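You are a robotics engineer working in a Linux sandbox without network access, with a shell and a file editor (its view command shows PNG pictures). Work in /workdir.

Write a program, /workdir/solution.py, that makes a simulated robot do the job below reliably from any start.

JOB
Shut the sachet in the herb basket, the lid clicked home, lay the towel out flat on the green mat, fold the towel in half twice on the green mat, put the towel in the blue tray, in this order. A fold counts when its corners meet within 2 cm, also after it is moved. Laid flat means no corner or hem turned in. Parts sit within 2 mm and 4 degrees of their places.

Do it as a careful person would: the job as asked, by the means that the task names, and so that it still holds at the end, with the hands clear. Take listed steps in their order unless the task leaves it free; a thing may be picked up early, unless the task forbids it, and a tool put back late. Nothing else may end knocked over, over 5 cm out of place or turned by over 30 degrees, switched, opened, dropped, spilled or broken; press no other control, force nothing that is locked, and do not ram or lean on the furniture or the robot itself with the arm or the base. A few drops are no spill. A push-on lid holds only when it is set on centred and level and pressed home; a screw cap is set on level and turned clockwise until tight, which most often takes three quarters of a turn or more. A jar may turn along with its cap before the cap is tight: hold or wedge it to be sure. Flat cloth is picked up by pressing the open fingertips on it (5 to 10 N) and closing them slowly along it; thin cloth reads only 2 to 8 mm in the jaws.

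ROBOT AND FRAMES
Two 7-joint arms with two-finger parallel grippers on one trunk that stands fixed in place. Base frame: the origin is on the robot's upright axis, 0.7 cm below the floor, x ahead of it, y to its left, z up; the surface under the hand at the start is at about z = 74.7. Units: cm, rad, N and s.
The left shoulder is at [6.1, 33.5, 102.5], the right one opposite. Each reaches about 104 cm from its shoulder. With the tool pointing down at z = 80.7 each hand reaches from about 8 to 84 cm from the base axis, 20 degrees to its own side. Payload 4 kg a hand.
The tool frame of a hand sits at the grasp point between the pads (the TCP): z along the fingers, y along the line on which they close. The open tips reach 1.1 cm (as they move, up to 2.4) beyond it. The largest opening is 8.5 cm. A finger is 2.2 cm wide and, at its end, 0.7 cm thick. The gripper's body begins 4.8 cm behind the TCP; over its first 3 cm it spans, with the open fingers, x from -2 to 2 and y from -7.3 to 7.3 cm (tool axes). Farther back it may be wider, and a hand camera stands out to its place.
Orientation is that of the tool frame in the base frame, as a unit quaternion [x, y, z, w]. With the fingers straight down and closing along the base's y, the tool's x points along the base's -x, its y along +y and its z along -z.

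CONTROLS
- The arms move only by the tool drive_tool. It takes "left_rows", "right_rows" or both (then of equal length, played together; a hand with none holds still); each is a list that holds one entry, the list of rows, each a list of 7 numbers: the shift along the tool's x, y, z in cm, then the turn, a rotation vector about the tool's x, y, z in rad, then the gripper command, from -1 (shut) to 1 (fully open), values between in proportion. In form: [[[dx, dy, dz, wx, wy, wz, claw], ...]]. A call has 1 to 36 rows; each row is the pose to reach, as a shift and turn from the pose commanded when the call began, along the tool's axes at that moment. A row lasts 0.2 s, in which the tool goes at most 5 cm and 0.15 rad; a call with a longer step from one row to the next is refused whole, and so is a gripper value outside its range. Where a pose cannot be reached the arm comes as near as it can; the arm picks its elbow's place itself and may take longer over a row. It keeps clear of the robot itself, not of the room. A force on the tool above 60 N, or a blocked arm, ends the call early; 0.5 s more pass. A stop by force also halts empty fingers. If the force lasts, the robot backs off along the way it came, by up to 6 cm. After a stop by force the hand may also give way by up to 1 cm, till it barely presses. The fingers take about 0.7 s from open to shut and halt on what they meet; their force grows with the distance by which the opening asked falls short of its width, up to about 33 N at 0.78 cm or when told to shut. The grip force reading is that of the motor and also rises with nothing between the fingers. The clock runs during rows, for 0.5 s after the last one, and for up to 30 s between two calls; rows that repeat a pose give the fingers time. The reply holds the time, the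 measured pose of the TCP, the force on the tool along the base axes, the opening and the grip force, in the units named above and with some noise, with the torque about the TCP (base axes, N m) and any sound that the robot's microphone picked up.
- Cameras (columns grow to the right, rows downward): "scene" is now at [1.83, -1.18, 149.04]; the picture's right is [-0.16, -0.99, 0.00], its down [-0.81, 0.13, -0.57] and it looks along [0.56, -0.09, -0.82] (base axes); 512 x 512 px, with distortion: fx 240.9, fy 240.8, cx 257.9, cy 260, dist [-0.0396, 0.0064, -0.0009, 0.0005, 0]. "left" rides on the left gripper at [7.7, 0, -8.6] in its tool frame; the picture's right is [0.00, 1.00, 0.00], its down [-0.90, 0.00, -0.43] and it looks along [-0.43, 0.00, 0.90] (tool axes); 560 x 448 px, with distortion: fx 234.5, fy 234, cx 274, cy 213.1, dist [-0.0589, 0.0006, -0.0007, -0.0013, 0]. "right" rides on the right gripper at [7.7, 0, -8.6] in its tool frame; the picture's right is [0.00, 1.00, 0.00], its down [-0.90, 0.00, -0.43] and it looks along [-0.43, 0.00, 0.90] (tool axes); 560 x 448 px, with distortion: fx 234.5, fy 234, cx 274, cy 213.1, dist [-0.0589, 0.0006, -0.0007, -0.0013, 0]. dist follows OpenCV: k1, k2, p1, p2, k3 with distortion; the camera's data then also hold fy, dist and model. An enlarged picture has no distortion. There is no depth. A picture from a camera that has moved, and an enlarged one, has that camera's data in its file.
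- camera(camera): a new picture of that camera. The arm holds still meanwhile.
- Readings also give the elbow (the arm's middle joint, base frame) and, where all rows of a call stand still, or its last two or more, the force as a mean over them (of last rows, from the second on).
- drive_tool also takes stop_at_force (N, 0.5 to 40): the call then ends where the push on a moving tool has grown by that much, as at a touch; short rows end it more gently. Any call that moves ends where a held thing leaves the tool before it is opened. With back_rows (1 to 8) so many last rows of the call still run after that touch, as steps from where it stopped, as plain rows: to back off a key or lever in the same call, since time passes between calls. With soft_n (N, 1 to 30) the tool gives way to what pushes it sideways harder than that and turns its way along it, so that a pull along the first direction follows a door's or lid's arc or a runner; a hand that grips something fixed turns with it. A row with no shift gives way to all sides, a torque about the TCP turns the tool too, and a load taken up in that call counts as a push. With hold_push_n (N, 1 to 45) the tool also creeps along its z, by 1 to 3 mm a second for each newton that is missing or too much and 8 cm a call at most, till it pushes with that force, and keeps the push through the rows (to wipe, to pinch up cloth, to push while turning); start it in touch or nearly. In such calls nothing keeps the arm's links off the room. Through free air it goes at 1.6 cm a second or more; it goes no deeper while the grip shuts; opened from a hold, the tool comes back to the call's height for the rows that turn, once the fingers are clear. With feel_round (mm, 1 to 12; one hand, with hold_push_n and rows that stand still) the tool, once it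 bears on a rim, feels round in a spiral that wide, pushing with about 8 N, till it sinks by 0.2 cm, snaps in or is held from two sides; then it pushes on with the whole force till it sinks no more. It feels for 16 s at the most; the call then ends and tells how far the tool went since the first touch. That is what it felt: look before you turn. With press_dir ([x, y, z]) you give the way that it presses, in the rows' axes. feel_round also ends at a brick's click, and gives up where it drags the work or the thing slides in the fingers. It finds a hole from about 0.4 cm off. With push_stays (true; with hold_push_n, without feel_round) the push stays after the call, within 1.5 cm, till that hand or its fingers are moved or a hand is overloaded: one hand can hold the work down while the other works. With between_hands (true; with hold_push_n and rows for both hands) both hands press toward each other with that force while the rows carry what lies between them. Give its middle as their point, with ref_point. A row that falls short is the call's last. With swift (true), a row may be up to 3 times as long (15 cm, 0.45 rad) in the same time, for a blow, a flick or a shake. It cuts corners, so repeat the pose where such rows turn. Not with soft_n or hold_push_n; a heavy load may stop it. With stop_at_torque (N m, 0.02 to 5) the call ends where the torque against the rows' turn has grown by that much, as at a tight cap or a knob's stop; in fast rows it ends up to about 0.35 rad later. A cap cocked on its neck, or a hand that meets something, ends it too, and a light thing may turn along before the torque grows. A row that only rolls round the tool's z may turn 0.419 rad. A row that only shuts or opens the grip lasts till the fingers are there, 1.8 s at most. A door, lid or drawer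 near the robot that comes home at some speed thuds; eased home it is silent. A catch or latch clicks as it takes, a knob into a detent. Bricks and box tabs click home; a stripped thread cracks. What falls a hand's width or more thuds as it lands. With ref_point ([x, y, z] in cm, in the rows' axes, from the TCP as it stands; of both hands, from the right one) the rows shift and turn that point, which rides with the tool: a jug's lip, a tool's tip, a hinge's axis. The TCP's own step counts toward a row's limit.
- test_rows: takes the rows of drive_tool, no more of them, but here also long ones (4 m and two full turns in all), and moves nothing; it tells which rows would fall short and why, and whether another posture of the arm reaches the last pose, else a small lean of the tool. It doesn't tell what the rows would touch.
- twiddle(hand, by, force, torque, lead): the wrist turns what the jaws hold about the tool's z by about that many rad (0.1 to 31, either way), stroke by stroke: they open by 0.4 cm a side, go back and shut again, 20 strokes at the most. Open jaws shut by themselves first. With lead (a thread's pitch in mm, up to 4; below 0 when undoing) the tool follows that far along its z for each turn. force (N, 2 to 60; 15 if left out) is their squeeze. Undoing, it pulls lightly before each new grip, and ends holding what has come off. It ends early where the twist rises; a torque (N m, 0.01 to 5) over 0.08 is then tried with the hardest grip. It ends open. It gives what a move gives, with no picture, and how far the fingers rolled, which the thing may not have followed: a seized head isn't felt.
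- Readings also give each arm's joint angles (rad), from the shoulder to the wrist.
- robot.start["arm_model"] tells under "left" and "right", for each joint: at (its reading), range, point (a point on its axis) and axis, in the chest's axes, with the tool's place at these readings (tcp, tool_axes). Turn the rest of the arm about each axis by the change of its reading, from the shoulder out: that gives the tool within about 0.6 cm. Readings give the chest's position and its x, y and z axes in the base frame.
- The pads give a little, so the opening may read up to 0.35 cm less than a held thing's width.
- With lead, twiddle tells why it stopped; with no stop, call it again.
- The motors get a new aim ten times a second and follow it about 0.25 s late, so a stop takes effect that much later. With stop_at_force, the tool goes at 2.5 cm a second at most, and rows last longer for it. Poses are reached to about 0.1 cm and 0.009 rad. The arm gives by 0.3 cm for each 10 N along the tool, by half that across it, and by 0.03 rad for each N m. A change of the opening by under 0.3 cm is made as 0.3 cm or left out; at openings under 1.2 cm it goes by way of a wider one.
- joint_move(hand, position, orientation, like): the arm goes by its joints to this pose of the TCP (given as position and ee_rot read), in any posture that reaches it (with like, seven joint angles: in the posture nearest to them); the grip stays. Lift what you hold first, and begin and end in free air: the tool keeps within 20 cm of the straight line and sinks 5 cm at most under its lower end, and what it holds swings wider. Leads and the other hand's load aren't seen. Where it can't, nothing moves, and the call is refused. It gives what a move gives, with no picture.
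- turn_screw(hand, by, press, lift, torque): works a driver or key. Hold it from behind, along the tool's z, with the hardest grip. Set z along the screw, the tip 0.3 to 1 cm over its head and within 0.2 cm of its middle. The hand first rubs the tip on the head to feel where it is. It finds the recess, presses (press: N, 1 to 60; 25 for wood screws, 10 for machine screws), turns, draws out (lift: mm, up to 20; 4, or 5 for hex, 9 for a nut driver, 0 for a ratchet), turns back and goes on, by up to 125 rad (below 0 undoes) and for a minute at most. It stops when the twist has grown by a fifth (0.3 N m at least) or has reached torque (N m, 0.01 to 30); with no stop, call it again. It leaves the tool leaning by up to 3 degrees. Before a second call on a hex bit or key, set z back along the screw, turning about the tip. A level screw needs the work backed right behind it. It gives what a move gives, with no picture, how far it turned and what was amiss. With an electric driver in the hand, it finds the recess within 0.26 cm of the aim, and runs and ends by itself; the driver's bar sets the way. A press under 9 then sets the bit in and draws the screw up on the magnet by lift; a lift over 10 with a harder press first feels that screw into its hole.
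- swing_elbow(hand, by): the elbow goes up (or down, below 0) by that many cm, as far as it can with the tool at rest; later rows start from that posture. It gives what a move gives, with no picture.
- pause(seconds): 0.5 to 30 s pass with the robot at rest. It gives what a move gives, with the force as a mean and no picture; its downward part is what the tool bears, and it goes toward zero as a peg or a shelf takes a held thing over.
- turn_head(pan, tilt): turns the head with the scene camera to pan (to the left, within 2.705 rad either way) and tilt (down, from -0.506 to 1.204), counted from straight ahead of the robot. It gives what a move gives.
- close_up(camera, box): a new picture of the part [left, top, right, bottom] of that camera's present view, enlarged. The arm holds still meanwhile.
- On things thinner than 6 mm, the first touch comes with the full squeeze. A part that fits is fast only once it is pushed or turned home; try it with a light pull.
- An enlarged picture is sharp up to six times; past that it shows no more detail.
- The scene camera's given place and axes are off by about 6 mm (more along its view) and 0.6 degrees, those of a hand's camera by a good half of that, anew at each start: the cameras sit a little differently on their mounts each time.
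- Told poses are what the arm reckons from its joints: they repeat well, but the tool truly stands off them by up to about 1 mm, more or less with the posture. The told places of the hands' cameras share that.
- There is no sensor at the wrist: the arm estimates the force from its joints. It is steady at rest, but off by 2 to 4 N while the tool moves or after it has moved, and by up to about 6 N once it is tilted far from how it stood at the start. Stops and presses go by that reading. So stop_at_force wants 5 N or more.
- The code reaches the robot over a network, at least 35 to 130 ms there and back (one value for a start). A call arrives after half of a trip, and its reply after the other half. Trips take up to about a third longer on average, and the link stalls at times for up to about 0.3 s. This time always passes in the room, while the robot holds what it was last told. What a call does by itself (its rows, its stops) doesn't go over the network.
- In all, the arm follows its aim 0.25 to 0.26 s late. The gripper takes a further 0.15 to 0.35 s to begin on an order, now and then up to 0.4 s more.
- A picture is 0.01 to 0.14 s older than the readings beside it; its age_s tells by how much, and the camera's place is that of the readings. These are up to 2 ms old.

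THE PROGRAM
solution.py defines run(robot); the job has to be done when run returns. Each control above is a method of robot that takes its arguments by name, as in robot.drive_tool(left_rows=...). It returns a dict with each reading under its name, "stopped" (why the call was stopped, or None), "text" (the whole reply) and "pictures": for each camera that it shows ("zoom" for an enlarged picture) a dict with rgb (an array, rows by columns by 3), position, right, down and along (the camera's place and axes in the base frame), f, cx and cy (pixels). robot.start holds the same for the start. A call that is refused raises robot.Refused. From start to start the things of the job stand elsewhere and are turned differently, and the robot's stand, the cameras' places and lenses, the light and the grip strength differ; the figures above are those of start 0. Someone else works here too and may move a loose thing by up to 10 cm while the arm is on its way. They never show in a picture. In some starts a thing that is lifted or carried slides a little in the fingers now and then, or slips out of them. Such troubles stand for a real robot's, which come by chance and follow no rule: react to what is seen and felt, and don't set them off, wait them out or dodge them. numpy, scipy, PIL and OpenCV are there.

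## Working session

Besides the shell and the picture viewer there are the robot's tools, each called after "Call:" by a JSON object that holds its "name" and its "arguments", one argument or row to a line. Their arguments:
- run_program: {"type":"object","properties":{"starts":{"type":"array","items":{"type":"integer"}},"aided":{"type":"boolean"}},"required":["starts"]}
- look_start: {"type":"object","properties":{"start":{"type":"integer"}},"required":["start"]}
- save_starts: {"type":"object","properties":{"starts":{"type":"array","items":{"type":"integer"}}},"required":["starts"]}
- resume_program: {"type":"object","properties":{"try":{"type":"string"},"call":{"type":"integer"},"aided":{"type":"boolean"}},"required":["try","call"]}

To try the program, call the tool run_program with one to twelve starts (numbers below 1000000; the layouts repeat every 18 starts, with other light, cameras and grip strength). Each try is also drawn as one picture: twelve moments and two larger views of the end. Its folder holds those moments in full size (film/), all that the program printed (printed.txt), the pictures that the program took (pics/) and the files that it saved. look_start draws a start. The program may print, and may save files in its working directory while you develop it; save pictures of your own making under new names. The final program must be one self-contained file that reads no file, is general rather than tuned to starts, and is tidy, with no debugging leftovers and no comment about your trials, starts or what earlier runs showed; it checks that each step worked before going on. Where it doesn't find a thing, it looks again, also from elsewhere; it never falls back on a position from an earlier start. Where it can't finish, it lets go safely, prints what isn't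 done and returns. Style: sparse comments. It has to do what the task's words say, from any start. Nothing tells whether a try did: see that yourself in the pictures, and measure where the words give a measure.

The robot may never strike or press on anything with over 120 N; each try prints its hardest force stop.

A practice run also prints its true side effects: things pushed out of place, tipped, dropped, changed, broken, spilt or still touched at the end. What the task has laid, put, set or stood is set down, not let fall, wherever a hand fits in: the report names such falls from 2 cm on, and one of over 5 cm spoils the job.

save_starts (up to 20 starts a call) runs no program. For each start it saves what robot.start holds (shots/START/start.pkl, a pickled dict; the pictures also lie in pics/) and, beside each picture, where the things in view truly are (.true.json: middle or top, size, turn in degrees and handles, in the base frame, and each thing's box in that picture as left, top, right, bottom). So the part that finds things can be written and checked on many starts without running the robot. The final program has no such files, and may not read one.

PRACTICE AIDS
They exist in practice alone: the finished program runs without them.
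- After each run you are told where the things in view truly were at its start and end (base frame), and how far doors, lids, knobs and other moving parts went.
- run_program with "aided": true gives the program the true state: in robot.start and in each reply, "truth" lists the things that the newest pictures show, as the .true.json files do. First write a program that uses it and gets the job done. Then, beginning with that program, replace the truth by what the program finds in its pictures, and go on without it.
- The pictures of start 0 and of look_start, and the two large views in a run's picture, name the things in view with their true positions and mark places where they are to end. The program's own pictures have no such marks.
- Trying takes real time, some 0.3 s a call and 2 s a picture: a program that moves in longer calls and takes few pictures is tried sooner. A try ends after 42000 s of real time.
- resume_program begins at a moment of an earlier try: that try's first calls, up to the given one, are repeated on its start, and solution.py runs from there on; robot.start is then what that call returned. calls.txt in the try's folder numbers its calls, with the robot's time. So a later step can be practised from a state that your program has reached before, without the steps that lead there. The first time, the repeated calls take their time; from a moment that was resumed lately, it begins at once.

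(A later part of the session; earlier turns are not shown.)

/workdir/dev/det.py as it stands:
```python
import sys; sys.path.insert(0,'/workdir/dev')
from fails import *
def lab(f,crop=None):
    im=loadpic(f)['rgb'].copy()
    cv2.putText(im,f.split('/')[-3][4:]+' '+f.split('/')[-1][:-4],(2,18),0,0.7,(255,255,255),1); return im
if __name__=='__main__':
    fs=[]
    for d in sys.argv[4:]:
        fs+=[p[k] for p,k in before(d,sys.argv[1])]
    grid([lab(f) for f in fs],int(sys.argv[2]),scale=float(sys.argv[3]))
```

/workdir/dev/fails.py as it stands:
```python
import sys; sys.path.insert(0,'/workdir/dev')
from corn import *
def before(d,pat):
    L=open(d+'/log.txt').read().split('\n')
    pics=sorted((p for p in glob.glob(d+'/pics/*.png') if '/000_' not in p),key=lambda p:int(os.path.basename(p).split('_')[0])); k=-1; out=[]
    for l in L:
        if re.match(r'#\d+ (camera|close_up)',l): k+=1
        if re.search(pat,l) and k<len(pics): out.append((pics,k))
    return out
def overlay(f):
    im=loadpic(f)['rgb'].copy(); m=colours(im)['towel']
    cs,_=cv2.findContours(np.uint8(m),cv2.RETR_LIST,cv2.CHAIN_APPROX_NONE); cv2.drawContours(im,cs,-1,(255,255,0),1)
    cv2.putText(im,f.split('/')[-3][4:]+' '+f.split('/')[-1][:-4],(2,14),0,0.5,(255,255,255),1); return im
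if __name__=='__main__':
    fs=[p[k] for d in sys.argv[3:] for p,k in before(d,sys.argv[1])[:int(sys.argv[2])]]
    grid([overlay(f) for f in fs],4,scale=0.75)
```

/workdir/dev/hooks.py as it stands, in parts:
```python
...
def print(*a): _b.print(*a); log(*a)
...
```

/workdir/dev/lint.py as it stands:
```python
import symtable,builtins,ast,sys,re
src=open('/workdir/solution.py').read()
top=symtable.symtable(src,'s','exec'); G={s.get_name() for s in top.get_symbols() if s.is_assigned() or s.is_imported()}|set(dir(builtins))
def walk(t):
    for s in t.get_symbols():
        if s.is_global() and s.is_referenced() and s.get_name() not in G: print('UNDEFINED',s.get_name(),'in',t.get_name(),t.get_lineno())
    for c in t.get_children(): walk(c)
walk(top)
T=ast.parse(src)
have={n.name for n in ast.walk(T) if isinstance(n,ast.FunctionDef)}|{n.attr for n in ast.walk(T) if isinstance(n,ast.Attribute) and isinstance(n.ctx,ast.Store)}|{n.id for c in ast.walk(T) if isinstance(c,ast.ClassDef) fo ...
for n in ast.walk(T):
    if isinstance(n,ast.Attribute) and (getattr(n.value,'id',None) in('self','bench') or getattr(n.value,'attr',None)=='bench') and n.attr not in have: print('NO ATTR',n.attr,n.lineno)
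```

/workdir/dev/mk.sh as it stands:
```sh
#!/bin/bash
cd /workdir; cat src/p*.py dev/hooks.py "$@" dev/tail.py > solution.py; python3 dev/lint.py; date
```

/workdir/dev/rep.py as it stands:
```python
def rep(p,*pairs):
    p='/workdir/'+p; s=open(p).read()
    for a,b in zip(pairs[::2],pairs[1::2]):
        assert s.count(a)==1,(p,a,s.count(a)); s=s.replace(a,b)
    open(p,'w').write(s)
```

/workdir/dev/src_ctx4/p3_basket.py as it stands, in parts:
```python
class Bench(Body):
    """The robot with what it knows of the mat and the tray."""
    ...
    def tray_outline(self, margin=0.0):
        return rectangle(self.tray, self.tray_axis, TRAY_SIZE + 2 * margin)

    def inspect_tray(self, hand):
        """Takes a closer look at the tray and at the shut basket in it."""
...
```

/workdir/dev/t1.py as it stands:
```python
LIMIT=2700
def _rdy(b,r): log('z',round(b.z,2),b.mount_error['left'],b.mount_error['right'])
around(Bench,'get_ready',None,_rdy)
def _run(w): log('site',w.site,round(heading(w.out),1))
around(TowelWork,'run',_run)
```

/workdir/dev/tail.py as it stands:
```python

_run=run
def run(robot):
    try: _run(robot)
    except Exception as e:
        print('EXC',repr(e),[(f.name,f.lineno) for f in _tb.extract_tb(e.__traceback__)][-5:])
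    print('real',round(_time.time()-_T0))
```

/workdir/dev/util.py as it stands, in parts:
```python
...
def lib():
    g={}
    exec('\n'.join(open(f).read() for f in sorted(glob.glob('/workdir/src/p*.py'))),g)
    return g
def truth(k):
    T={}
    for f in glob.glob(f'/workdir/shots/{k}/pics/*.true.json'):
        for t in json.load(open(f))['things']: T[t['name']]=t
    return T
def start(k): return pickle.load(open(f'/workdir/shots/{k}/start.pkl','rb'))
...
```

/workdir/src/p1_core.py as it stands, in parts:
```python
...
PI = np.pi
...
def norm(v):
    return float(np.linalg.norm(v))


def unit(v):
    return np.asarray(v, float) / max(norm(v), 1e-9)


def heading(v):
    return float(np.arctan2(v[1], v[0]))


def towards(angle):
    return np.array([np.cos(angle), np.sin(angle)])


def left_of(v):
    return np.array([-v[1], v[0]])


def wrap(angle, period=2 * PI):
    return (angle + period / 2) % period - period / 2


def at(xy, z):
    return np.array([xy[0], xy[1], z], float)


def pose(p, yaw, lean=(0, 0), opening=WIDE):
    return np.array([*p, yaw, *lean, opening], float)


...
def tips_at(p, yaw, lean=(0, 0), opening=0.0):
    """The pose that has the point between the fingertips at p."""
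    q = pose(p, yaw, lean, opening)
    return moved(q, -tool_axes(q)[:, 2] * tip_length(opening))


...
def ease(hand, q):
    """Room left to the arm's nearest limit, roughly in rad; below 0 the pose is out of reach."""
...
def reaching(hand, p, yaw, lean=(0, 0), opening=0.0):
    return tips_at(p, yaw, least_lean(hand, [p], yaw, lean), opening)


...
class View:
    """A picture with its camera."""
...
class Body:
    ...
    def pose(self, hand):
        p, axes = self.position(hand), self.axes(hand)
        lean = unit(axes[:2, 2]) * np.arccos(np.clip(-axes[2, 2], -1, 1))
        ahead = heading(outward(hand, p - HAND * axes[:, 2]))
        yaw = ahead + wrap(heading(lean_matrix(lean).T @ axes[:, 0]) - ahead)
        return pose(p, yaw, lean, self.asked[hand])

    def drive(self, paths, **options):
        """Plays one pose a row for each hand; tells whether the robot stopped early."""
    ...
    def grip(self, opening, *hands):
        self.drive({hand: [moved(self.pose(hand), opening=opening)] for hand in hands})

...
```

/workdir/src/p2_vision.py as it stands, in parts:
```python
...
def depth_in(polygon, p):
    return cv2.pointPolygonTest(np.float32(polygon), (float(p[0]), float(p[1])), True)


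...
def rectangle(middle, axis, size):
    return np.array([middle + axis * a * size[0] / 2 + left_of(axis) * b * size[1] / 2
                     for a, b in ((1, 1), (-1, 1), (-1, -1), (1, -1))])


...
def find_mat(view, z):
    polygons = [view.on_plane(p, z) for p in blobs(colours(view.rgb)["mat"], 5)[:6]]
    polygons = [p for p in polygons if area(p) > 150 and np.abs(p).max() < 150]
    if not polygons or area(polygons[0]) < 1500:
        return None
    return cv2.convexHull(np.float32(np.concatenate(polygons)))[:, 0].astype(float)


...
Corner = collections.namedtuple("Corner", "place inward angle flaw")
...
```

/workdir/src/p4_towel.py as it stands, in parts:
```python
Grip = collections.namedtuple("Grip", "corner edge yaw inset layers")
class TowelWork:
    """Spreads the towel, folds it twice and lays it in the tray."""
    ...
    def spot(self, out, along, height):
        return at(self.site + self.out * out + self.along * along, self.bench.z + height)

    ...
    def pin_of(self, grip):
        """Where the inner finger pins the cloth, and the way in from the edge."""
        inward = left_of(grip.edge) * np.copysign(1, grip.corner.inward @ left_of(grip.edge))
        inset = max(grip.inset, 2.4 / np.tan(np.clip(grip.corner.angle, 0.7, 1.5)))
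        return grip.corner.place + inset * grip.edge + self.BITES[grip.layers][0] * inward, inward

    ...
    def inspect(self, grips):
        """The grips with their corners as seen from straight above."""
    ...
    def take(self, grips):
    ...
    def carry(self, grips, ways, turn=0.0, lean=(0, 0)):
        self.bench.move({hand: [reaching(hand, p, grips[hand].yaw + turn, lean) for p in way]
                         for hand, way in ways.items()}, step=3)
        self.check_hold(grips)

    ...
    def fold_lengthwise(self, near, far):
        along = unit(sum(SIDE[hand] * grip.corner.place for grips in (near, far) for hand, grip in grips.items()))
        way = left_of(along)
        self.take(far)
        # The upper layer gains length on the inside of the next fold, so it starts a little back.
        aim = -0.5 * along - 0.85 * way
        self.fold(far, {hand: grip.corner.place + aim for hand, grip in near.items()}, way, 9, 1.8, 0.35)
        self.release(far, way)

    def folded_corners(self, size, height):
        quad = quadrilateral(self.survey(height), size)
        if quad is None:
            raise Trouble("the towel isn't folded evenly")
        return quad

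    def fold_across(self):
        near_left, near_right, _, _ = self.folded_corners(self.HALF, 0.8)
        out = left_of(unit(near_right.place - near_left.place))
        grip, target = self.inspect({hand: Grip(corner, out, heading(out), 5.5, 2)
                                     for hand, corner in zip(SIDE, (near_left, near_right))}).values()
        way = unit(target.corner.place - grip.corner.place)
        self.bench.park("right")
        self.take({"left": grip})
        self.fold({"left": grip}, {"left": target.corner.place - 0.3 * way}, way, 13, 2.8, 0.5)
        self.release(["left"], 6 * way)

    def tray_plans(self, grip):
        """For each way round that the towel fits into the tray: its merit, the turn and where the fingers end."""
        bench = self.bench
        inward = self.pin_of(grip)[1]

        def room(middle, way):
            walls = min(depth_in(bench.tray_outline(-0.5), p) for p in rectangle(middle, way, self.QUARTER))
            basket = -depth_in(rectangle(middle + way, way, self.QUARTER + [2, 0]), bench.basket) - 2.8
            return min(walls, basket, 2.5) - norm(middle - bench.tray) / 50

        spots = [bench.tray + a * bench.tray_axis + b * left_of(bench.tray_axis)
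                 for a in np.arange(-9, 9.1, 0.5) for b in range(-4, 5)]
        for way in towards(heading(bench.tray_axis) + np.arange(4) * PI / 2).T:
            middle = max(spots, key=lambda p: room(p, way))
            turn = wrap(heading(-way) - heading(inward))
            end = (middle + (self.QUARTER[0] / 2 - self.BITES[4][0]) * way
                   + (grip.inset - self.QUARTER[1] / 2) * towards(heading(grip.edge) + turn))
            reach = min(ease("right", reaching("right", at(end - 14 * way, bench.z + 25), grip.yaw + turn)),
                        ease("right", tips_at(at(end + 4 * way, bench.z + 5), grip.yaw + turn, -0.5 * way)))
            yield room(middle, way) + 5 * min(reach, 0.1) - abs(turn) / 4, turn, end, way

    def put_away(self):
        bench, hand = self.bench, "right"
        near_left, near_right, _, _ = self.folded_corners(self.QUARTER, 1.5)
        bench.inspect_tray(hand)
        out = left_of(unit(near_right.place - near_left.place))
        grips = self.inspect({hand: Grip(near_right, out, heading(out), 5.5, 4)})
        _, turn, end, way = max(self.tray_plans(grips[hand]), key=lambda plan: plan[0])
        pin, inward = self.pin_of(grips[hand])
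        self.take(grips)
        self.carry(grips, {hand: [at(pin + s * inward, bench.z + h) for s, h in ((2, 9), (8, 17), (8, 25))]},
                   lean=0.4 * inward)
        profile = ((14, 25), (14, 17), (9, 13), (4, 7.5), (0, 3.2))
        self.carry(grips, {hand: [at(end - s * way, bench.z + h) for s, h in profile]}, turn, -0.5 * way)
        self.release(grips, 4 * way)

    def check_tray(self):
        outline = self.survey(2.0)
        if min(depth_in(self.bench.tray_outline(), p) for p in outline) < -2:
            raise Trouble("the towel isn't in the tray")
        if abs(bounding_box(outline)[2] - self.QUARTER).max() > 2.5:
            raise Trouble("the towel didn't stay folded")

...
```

View /workdir/pics/m.png

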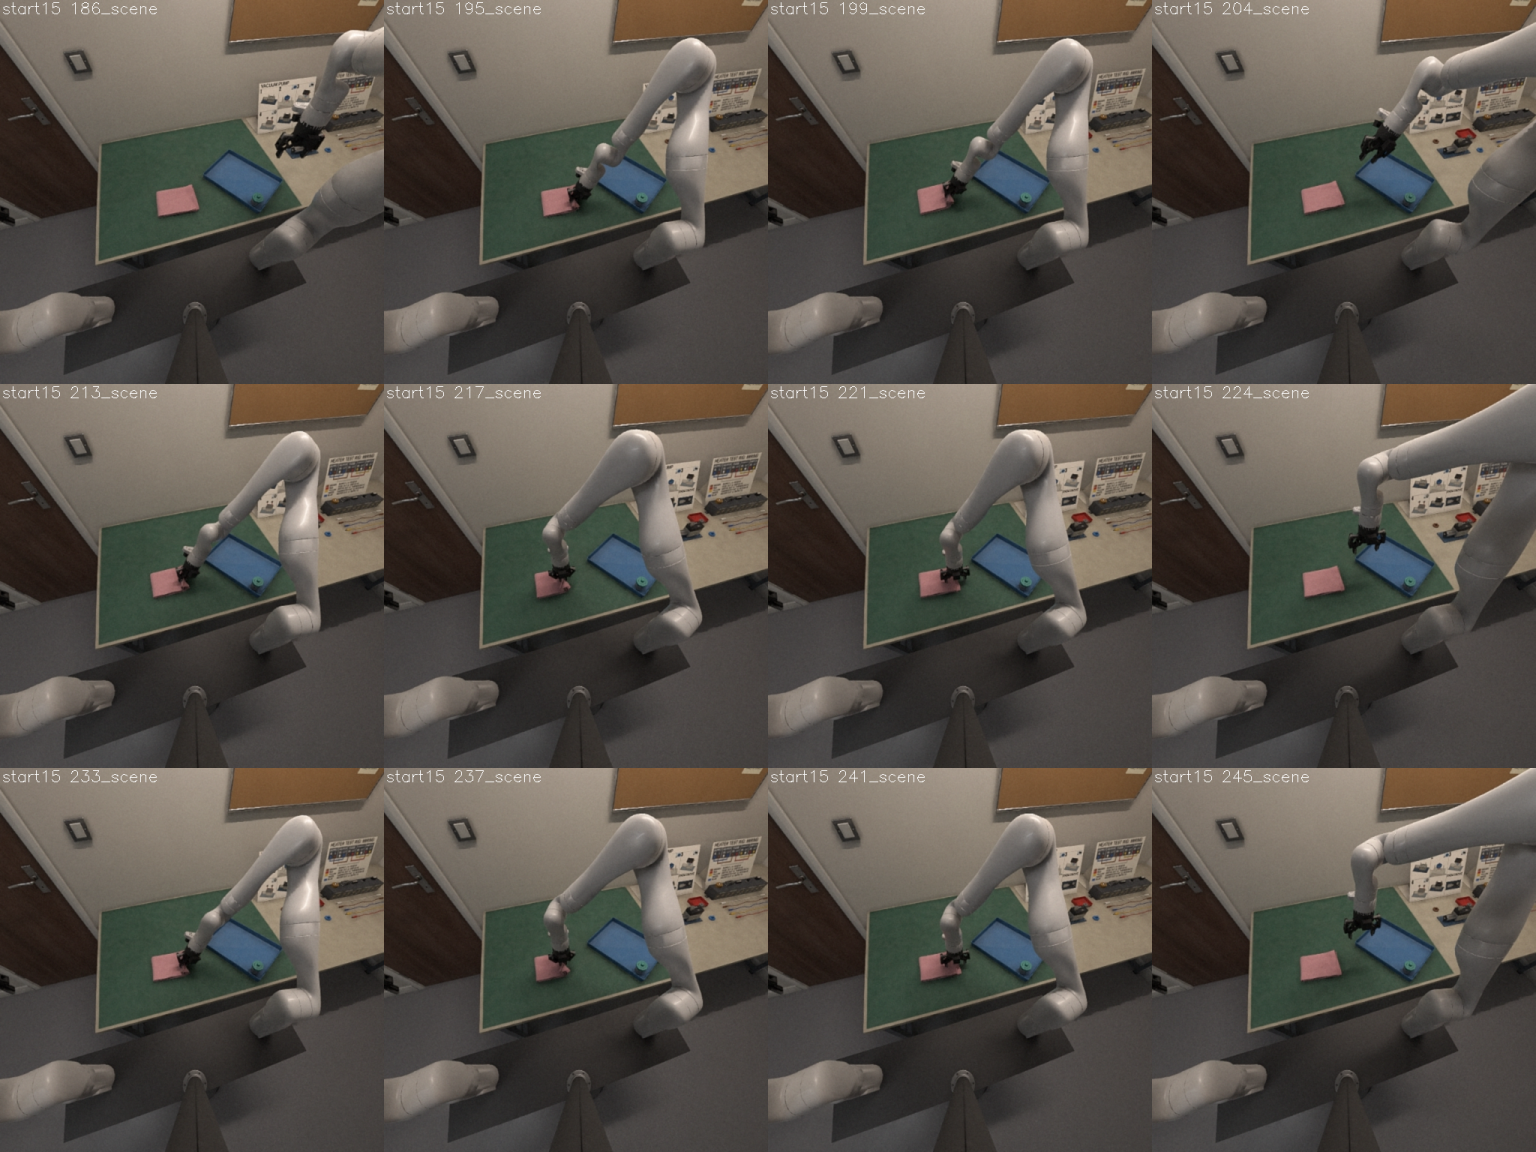

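```bash
cd /workdir && for r in 036 040 041; do echo $r; grep -h -m1 '^>> F1' runs/${r}_*/log.txt; done; grep -n "aim\b\|along \*\|\* along" dev/src_ctx3/p4_towel.py | head; grep -h -E '^(%% F[12]|>> F[12])' runs/043_start{0,1,2,5,7,9,13,15,16}/log.txt | cut -c1-110;  python3 dev/det.py '^%% F|^>> F' 4 0.75 runs/043_start7 runs/043_start5 runs/043_start1
```

```text
036
>> F1 (-1.5 0.8 0.0)(-2.0 1.4 1.2) top 2.1 [40.48 15.78]
>> F1 (-0.9 0.5 0.4)(-2.0 1.5 1.1) top 2.1 [40.88 16.01]
>> F1 (-1.0 1.0 1.8)(-2.2 1.4 0.7) top 2.3 [42.18 16.29]
>> F1 (-1.8 1.4 1.1)(-4.3 2.3 0.0) top 2.3 [41.35 17.32]
>> F1 (-1.5 0.9 1.4)(-2.1 1.2 0.9) top 2.1 [41.28 15.87]
040
>> F1 (0.5 0.1 0.9)(0.6 0.9 1.4) top 2.1 [40.88 15.81]
>> F1 (1.2 0.5 1.7)(-0.3 1.2 0.4) top 2.3 [40.68 15.41]
>> F1 (0.3 -0.2 0.5)(1.9 0.6 1.8) top 2.2 [40.48 16.08]
>> F1 (1.3 0.8 2.1)(-0.6 1.1 0.9) top 2.3 [40.62 15.58]
>> F1 (2.1 0.6 1.5)(0.7 0.6 1.0) top 2.2 [40.58 16.22]
>> F1 (0.9 0.6 2.0)(-0.4 1.1 0.8) top 2.3 [41.08 15.48]
>> F1 (0.6 0.5 0.9)(0.2 0.9 1.6) top 2.1 [40.65 15.43]
041
>> F1 (0.3 0.8 2.1)(0.8 0.5 0.9) top 2.4 [40.  15.5]
>> F1 (0.1 1.1 0.4)(0.4 0.5 0.2) top 1.9 [40.  15.5]
>> F1 (1.1 0.2 1.5)(0.7 -0.1 0.8) top 2.1 [39.8 16. ]
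>> F1 (1.4 0.2 1.6)(1.0 0.3 0.8) top 2.4 [40.4 16.2]
>> F1 (-0.4 1.4 2.2)(1.2 0.9 1.2) top 2.6 [40.9 15.6]
>> F1 (0.1 0.5 1.7)(0.5 0.3 0.4) top 2.0 [40.4 15.6]
40:        return at(self.site + self.out * out + self.along * along, self.bench.z + height)
156:        self.release([hand], self.along * 2)
218:    def fold(self, targets, way, length, top, height, tilt, aim):
227:                end = target - flap * way + aim[hand]
243:        aim = {hand: along * (0.9 - 2.0 * side) + way * (0.5 * side - 1.1) for hand, side in SIDE.items()}
244:        self.fold({"left": near_left.place, "right": near_right.place}, way, self.SIZE[1], 9, 1.8, 0.35, aim)
%% F1 held (2.6 -0.3 3.1) (2.9 -39.1 1.3) (0.1 -39.5 0.0) tips (2.9 -36.9 1.2) (3.2 -1.1 1.4) 0.42 0.27
>> F1 (0.1 0.7 2.0)(0.5 0.2 0.6) top 2.3 [40.8 15.6]
%% F2 held (0.4 0.3 0.6) (0.7 -0.7 4.3) (0.8 -5.3 3.9) tips (5.6 -3.4 2.3) 1.06
>> F2 (0.4 0.3 0.6)(0.3 0.8 1.1)(0.1 -0.5 2.7) max 1.3 top 3.7 [20.7 16.2]
%% F1 held (2.6 0.3 1.8) (2.4 -38.2 2.4) (0.3 -39.1 1.1) tips (2.8 -36.9 1.3) (2.7 -1.4 1.1) 0.32 0.53
>> F1 (0.0 0.7 0.4)(0.0 0.2 1.7) top 2.2 [39.5 14.6]
%% F2 held (-0.1 0.2 1.1) (0.4 -0.7 4.4) (1.2 -5.0 4.1) tips (5.7 -3.2 2.4) 0.61
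>> F2 (-0.2 0.2 0.8)(0.3 1.2 1.6)(0.2 -0.0 2.0) max 1.2 top 4.0 [20.  15.3]
%% F1 held (3.4 0.6 1.7) (3.0 -37.9 1.5) (0.1 -38.8 0.1) tips (3.0 -36.1 1.3) (3.3 -1.1 1.0) 0.44 0.44
>> F1 (0.5 0.7 2.4)(0.5 0.8 1.2) top 2.8 [40.5 14.9]
%% F2 held (0.6 0.6 1.2) (0.2 0.3 3.9) (1.0 -5.0 4.2) tips (5.5 -3.1 2.3) 0.68
>> F2 (0.5 0.6 0.8)(-0.3 1.1 1.1)(-0.2 -0.2 2.6) max 1.3 top 3.8 [20.5 15.5]
%% F1 held (3.3 0.8 1.5) (4.0 -38.7 1.4) (0.9 -39.4 0.4) tips (3.8 -36.8 1.3) (3.2 -1.2 1.2) 0.41 0.41
>> F1 (0.2 0.7 1.3)(1.3 0.7 2.2) top 2.5 [40.7 15.1]
%% F2 held (0.8 0.6 1.4) (0.6 -0.6 3.8) (0.6 -5.4 3.7) tips (5.4 -3.7 2.4) 0.65
>> F2 (0.8 0.7 0.9)(0.1 0.6 1.2)(-0.1 -1.0 2.0) max 1.9 top 4.1 [20.5 15.7]
%% F1 held (3.0 0.2 1.9) (3.1 -38.5 1.8) (-0.1 -39.6 0.0) tips (3.0 -36.6 1.4) (3.0 -1.6 1.4) 0.43 0.4
>> F1 (0.4 0.9 2.3)(0.4 0.2 1.0) top 2.5 [41.6 15.5]
%% F2 held (0.4 0.2 0.7) (0.1 -0.5 3.7) (0.8 -5.9 3.9) tips (5.3 -3.6 2.3) 0.65
>> F2 (0.4 0.2 0.6)(-0.3 0.5 0.8)(-0.3 -0.8 2.9) max 1.3 top 3.7 [20.8 15.8]
%% F1 held (3.0 0.4 1.6) (2.7 -38.2 3.2) (-0.0 -39.1 0.0) tips (3.1 -36.9 1.3) (3.0 -1.3 1.4) 0.45 0.39
>> F1 (0.4 0.2 1.7)(-0.1 0.3 1.3) top 2.4 [40.  15.2]
%% F2 held (0.0 0.4 1.0) (1.8 -3.3 5.7) (1.3 -6.1 3.5) tips (5.4 -3.3 2.3) 0.84
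>> F2 (-0.1 0.4 0.6)(0.3 1.2 1.6)(-0.2 -0.6 2.5) max 1.8 top 3.5 [20.6 15.9]
%% F1 held (3.3 0.3 1.7) (5.3 -38.3 1.5) (2.6 -39.3 0.0) tips (5.0 -36.4 1.4) (3.4 -1.4 1.1) 0.43 0.43
>> F1 (0.3 0.7 1.9)(0.4 0.4 1.0) top 2.2 [39.6 15.1]
%% F2 held (0.4 0.4 0.9) (0.6 -0.2 4.0) (1.7 -5.0 3.9) tips (5.9 -2.9 2.4) 0.84
>> F2 (0.3 0.4 0.5)(0.5 0.8 1.2)(0.5 -0.1 2.6) max 0.9 top 3.5 [20.  15.6]
%% F1 held (3.7 0.4 1.6) (3.3 -38.1 1.5) (0.4 -39.1 0.0) tips (3.2 -36.5 1.3) (3.5 -1.4 1.3) 0.41 0.53
>> F1 (0.8 0.7 2.3)(0.8 0.6 1.4) top 2.6 [40.3 15.4]
%% F2 held (0.7 0.5 1.2) (0.6 -0.5 4.2) (0.7 -5.2 3.9) tips (5.4 -3.5 2.5) 0.65
>> F2 (0.7 0.5 0.8)(0.3 1.0 1.3)(0.0 -0.7 2.7) max 1.7 top 3.8 [20.7 15.5]
%% F1 held (3.1 0.2 1.5) (2.9 -38.6 1.7) (-0.0 -39.5 0.0) tips (3.0 -36.8 1.4) (2.9 -1.6 1.4) 0.39 0.39
>> F1 (0.5 0.9 2.6)(0.3 0.2 1.1) top 2.9 [40.7 15.2]
%% F2 held (0.2 0.2 0.7) (0.2 -0.0 3.7) (0.5 -5.3 3.7) tips (5.2 -3.5 2.3) 0.63
>> F2 (0.2 0.2 0.5)(-0.5 0.8 0.7)(-0.4 -0.4 2.7) max 1.2 top 3.9 [20.6 15.5]
```

View /workdir/pics/m.png

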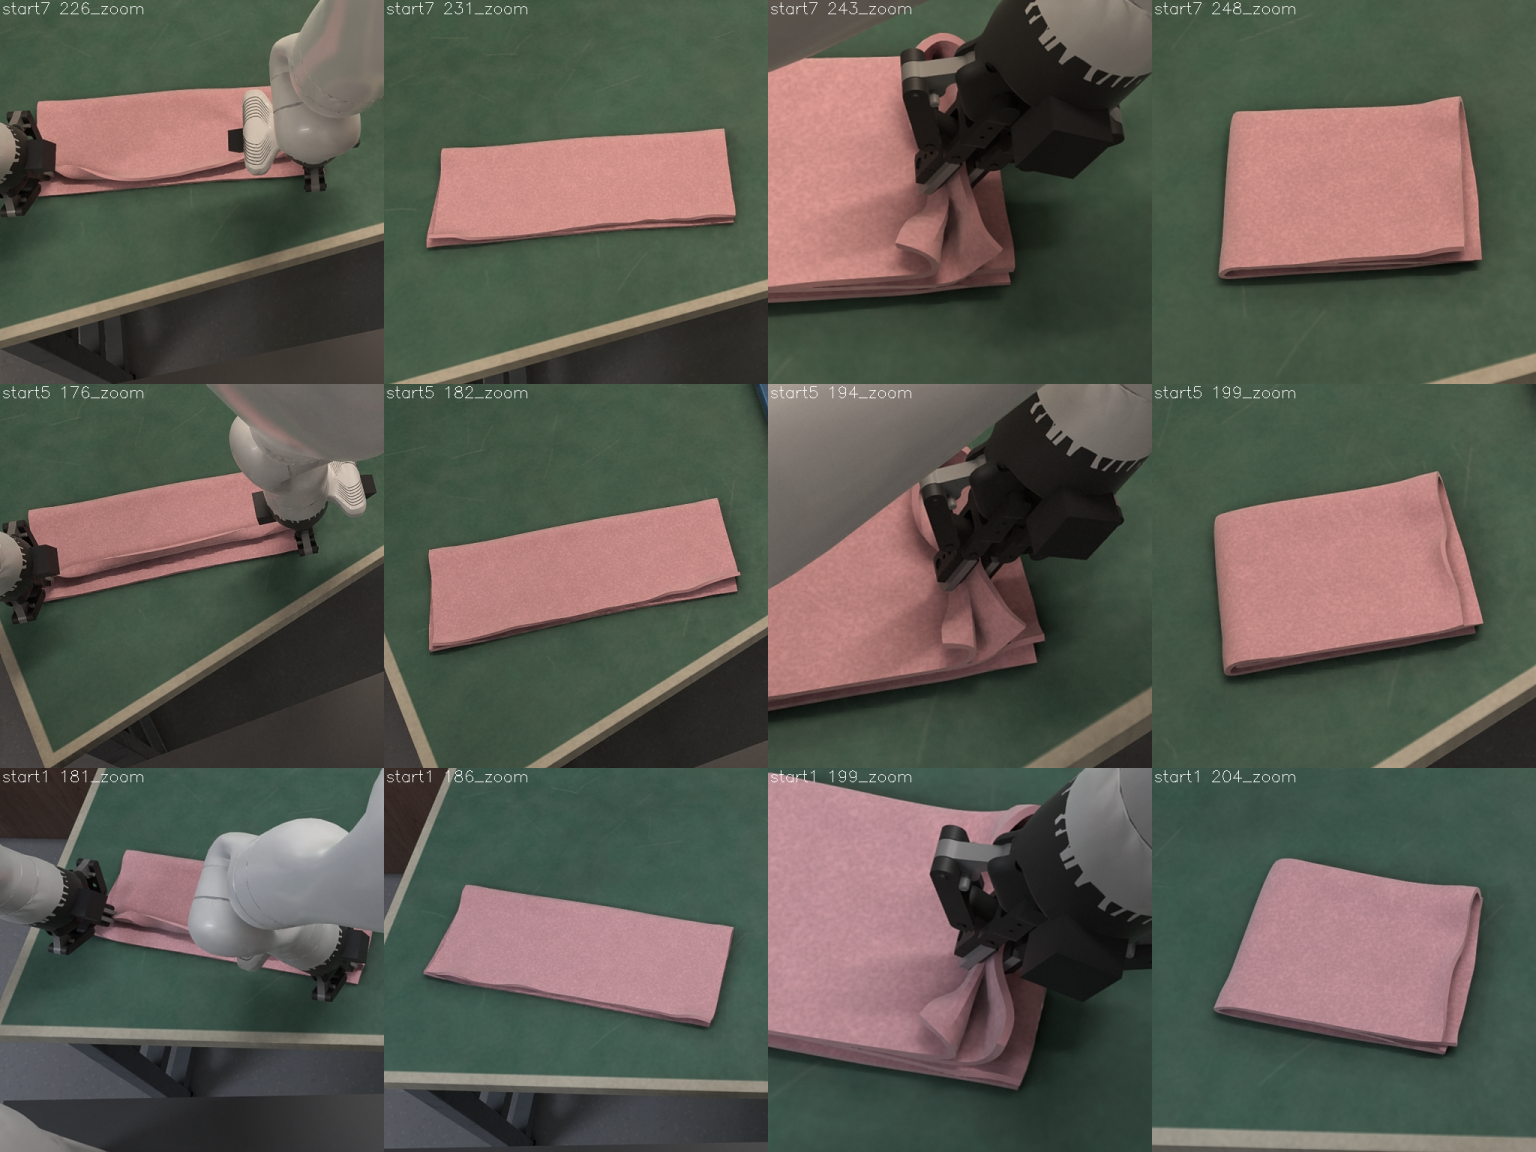

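```bash
cd /workdir && PYTHONPATH=dev python3 - <<'E'
from rep import rep
s=open('src/p4_towel.py').read()
a=s.index('    def tray_plans'); b=s.index('    def check_tray')
s=s[:a]+'''    def tray_plans(self, grip):
        """For each way along the tray that the towel can be drawn out: its merit, the turn and where the fingers end."""
        bench = self.bench
        inward = self.pin_of(grip)[1]

        def room(middle, way):
            track = rectangle(middle - 1.2 * way, way, self.QUARTER + [5.6, 0])
            walls = min(depth_in(bench.tray_outline(-0.5), p) for p in track)
            return min(walls, -depth_in(track, bench.basket) - 2.8, 2.5) - norm(middle - bench.tray) / 8

        spots = [bench.tray + a * bench.tray_axis + b * left_of(bench.tray_axis)
                 for a in np.arange(-7, 7.1, 0.25) for b in range(-3, 4)]
        for way in (bench.tray_axis, -bench.tray_axis):
            middle = max(spots, key=lambda p: room(p, way))
            turn = wrap(heading(-way) - heading(inward))
            end = (middle + (self.QUARTER[0] / 2 - self.BITES[4][0]) * way
                   + (grip.inset - self.QUARTER[1] / 2) * towards(heading(grip.edge) + turn))
            reach = min(ease("right", reaching("right", at(end - 18 * way, bench.z + 25), grip.yaw + turn)),
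                        ease("right", tips_at(at(end + 3 * way, bench.z + 4), grip.yaw + turn)))
            yield room(middle, way) + 5 * min(reach, 0.08) - abs(turn) / 2, turn, end, way

    def put_away(self):
        bench, hand = self.bench, "right"
        near_left, near_right, _, _ = self.folded_corners(self.QUARTER, 1.5)
        bench.inspect_tray(hand)
        out = left_of(unit(near_right.place - near_left.place))
        grips = self.inspect({hand: Grip(near_right, out, heading(out), 5.5, 4)})
        _, turn, end, way = max(self.tray_plans(grips[hand]), key=lambda plan: plan[0])
        pin, inward = self.pin_of(grips[hand])
        self.take(grips)
        self.carry(grips, {hand: [at(pin + s * inward, bench.z + h) for s, h in ((2, 9), (8, 17), (8, 25))]},
                   lean=0.4 * inward)
        profile = ((18, 25), (18, 17), (13, 13), (6, 7.5), (0, 3.2), (-0.7, 2.0))
        self.carry(grips, {hand: [at(end - s * way, bench.z + h) for s, h in profile]}, turn)
        # One finger stays on the towel while the other lets its end spread out.
        q = bench.pose(hand)
        bench.drive({hand: [tips_at(at(end + way * opening / 2, bench.z + 2.0), q[3], q[4:6], opening)
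                            for opening in (2, 3, 4, 5, 6, 6.8, 6.8, 6.8)]})

'''+s[b:]
open('src/p4_towel.py','w').write(s)
rep('src/p4_towel.py','aim = -0.5 * along - 0.85 * way','aim = -0.8 * along - 0.65 * way','target.corner.place - 0.3 * way','target.corner.place - 0.1 * way')
E
sed -i 's/LIMIT=2700/LIMIT=1600/' dev/t1.py; cat >> dev/t1.py <<'E'
DETAIL=False
E
cat dev/sites.py | head -40; cat dev/util.py | head -30
```

```text
import sys; sys.path.insert(0,'/workdir/dev')
from util import *
import time
g=lib(); globals().update({k:v for k,v in g.items() if k[0]!='_'})
for k in range(18):
    T=truth(k)
    if k==0: print(T['green mat'],T['blue tray'])
    class R: start=start(k)
    b=Bench(R)
    def rc(t):
        c=np.array((t.get('centre') or t.get('top') or t.get('middle'))[:2]); return c
    try:
        v=View(R.start['pictures']['scene']); b.mat=find_mat(v,74)
        b.tray,b.tray_axis=find_tray(v,74,b.mat)
    except Exception as e: print(k,'no tray'); continue
    t=time.time(); w=TowelWork(b)
    box=rectangle(w.site,w.out,w.SIZE[::-1])
    print(k,w.site,round(heading(w.out),1),'mat',round(min(depth_in(b.mat,p) for p in box),1),'tray',round(min(*(-depth_in(b.tray_outline(),p) for p in box),*(-depth_in(box,p) for p in b.tray_outline())),1),'reach',round(norm(box[3]-shoulder('right')[:2])),round(norm(w.site-shoulder('right')[:2])),round(norm(box[0]-shoulder('left')[:2])),round(time.time()-t,1))
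import json,pickle,glob,sys,os,numpy as np,cv2
from PIL import Image
np.set_printoptions(precision=2,suppress=True,linewidth=200)
def lib():
    g={}
    exec('\n'.join(open(f).read() for f in sorted(glob.glob('/workdir/src/p*.py'))),g)
    return g
def truth(k):
    T={}
    for f in glob.glob(f'/workdir/shots/{k}/pics/*.true.json'):
        for t in json.load(open(f))['things']: T[t['name']]=t
    return T
def start(k): return pickle.load(open(f'/workdir/shots/{k}/start.pkl','rb'))
def loadpic(f):
    j=json.load(open(f[:-4]+'.json')); j['rgb']=np.array(Image.open(f).convert('RGB')); return j
def grid(ims,cols,out='/workdir/pics/m.png',scale=1):
    h=max(i.shape[0] for i in ims); w=max(i.shape[1] for i in ims); rows=-(-len(ims)//cols)
    M=np.zeros((h*rows,w*cols,3),np.uint8)
    for k,i in enumerate(ims): M[k//cols*h:k//cols*h+i.shape[0],k%cols*w:k%cols*w+i.shape[1]]=i
    if scale!=1: M=cv2.resize(M,None,fx=scale,fy=scale,interpolation=cv2.INTER_AREA)
    Image.fromarray(M).save(out)
def toolpose(v):
    a=np.radians(25.5); r,d,l=v.axes
    x=-np.sin(a)*l-np.cos(a)*d; z=np.cos(a)*l-np.sin(a)*d
    R=np.array([x,r,z]).T
    return v.origin-R@[7.7,0,-8.6],R
```

```bash
cd /workdir && cat > dev/trays.py <<'E'
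import sys; sys.path.insert(0,'/workdir/dev')
from util import *
g=lib(); globals().update({k:v for k,v in g.items() if k[0]!='_'})
for k in range(18):
    T=truth(k)
    class R: start=start(k)
    b=Bench(R); v=View(R.start['pictures']['scene']); b.mat=find_mat(v,74)
    t=T['blue tray']; key=[x for x in t if 'turn' in x or 'yaw' in x][0]
    b.tray=np.array(t['centre'][:2]); ax=towards(np.radians(t[key])+PI/2); b.tray_axis=ax
    b.basket=np.array(T['herb basket']['centre']) if 'herb basket' in T else at(b.tray+13.2*ax-7.6*left_of(ax),75)
    if b.mat is None: print(k,'no mat'); continue
    w=TowelWork(b); c=w.spot(-14,-20,0)[:2]
    grip=Grip(Corner(c,unit(w.out+w.along),1.57,0),w.out,heading(w.out),5.5,4)
    P=sorted(w.tray_plans(grip),key=lambda p:-p[0]); m,turn,end,way=P[0]
    mid=end-(w.QUARTER[0]/2-5.8)*way+2.6*left_of(way); tr=rectangle(mid-1.2*way,way,w.QUARTER+[5.6,0])
    print(k,((b.basket[:2]-b.tray)@np.array([ax,left_of(ax)]).T).round(1),'merit',round(m,1),round(P[1][0],1),'turn',round(turn,2),'end',end.round(0),'lean',reaching('right',at(end,76.5),grip.yaw+turn)[4:6],reaching('right',at(end-18*way,99),grip.yaw+turn)[4:6],'wall',round(min(depth_in(b.tray_outline(-.5),p) for p in tr),1),'basket',round(-depth_in(tr,b.basket)-2.8,1),'off',round(norm(mid-b.tray),1))
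E
python3 dev/trays.py; dev/mk.sh dev/tl.py dev/t1.py
```

```text
0 [13.2 -7.6] merit 0.1 -0.0 turn 1.62 end [ 51. -36.] lean [-0.  0.] [-0.  0.] wall 1.1 basket 0.9 off 3.5
1 [13.2 -7.6] merit 0.2 -0.3 turn -1.18 end [ 44. -27.] lean [-0. -0.] [-0. -0.] wall 1.1 basket 0.9 off 3.5
2 [13.1 -7.7] merit 0.0 -0.0 turn 1.65 end [ 46. -38.] lean [-0.  0.] [-0.  0.] wall 1.1 basket 0.9 off 3.5
3 [13.2 -7.6] merit 0.1 -0.0 turn -1.33 end [ 51. -31.] lean [-0. -0.] [-0. -0.] wall 1.0 basket 1.0 off 5.2
4 [13.2 -7.7] merit 0.1 -0.0 turn 1.54 end [ 51. -31.] lean [-0. -0.] [-0. -0.] wall 1.1 basket 1.0 off 3.5
5 [13.1 -7.7] merit 0.7 -4.5 turn -0.02 end [ 57. -57.] lean [-0.  0.] [-0.  0.] wall 1.0 basket 0.9 off 5.2
6 [13.1 -7.9] merit 0.7 -1.3 turn -0.53 end [ 53. -37.] lean [-0.  0.] [-0. -0.] wall 1.1 basket 1.0 off 3.5
7 [13.2 -7.5] merit 0.0 -0.1 turn 1.55 end [ 58. -36.] lean [-0.  0.] [-0.  0.] wall 1.1 basket 0.9 off 3.5
8 [13.2 -7.6] merit 0.1 -0.1 turn -1.3 end [ 45. -40.] lean [-0.  0.] [-0.  0.] wall 1.0 basket 1.0 off 5.2
9 [13.1 -7.8] merit 0.1 -0.0 turn 1.62 end [ 46. -36.] lean [-0.  0.] [-0.  0.] wall 1.1 basket 1.0 off 3.5
10 [13.3 -7.6] merit 0.1 0.0 turn -1.38 end [ 45. -16.] lean [-0. -0.] [-0. -0.] wall 1.0 basket 1.0 off 5.2
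11 [13.2 -7.8] merit 0.8 -4.6 turn 0.33 end [ 50. -35.] lean [-0.  0.] [-0. -0.] wall 1.1 basket 1.0 off 3.5
12 [13.2 -7.7] merit 0.1 0.0 turn 1.71 end [ 46. -35.] lean [-0.  0.] [-0.  0.] wall 1.1 basket 1.0 off 3.5
13 [13.2 -7.6] merit 0.0 -0.0 turn -1.4 end [ 46. -32.] lean [-0. -0.] [-0. -0.] wall 1.0 basket 1.0 off 5.2
14 [13.2 -7.7] merit 0.1 0.0 turn -1.38 end [ 38. -26.] lean [-0. -0.] [-0. -0.] wall 1.0 basket 1.0 off 5.2
15 [13.2 -7.8] merit 0.5 -1.1 turn -0.91 end [ 44. -46.] lean [-0.  0.] [-0.  0.] wall 1.1 basket 1.0 off 3.5
16 [13.2 -7.6] merit 0.1 -0.2 turn 1.41 end [ 63. -40.] lean [-0.  0.] [-0.  0.] wall 1.1 basket 0.9 off 3.5
17 [13.2 -7.7] merit 0.1 -0.0 turn 1.6 end [ 48. -35.] lean [-0.  0.] [-0.  0.] wall 1.1 basket 0.9 off 3.5
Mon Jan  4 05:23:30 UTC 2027
```

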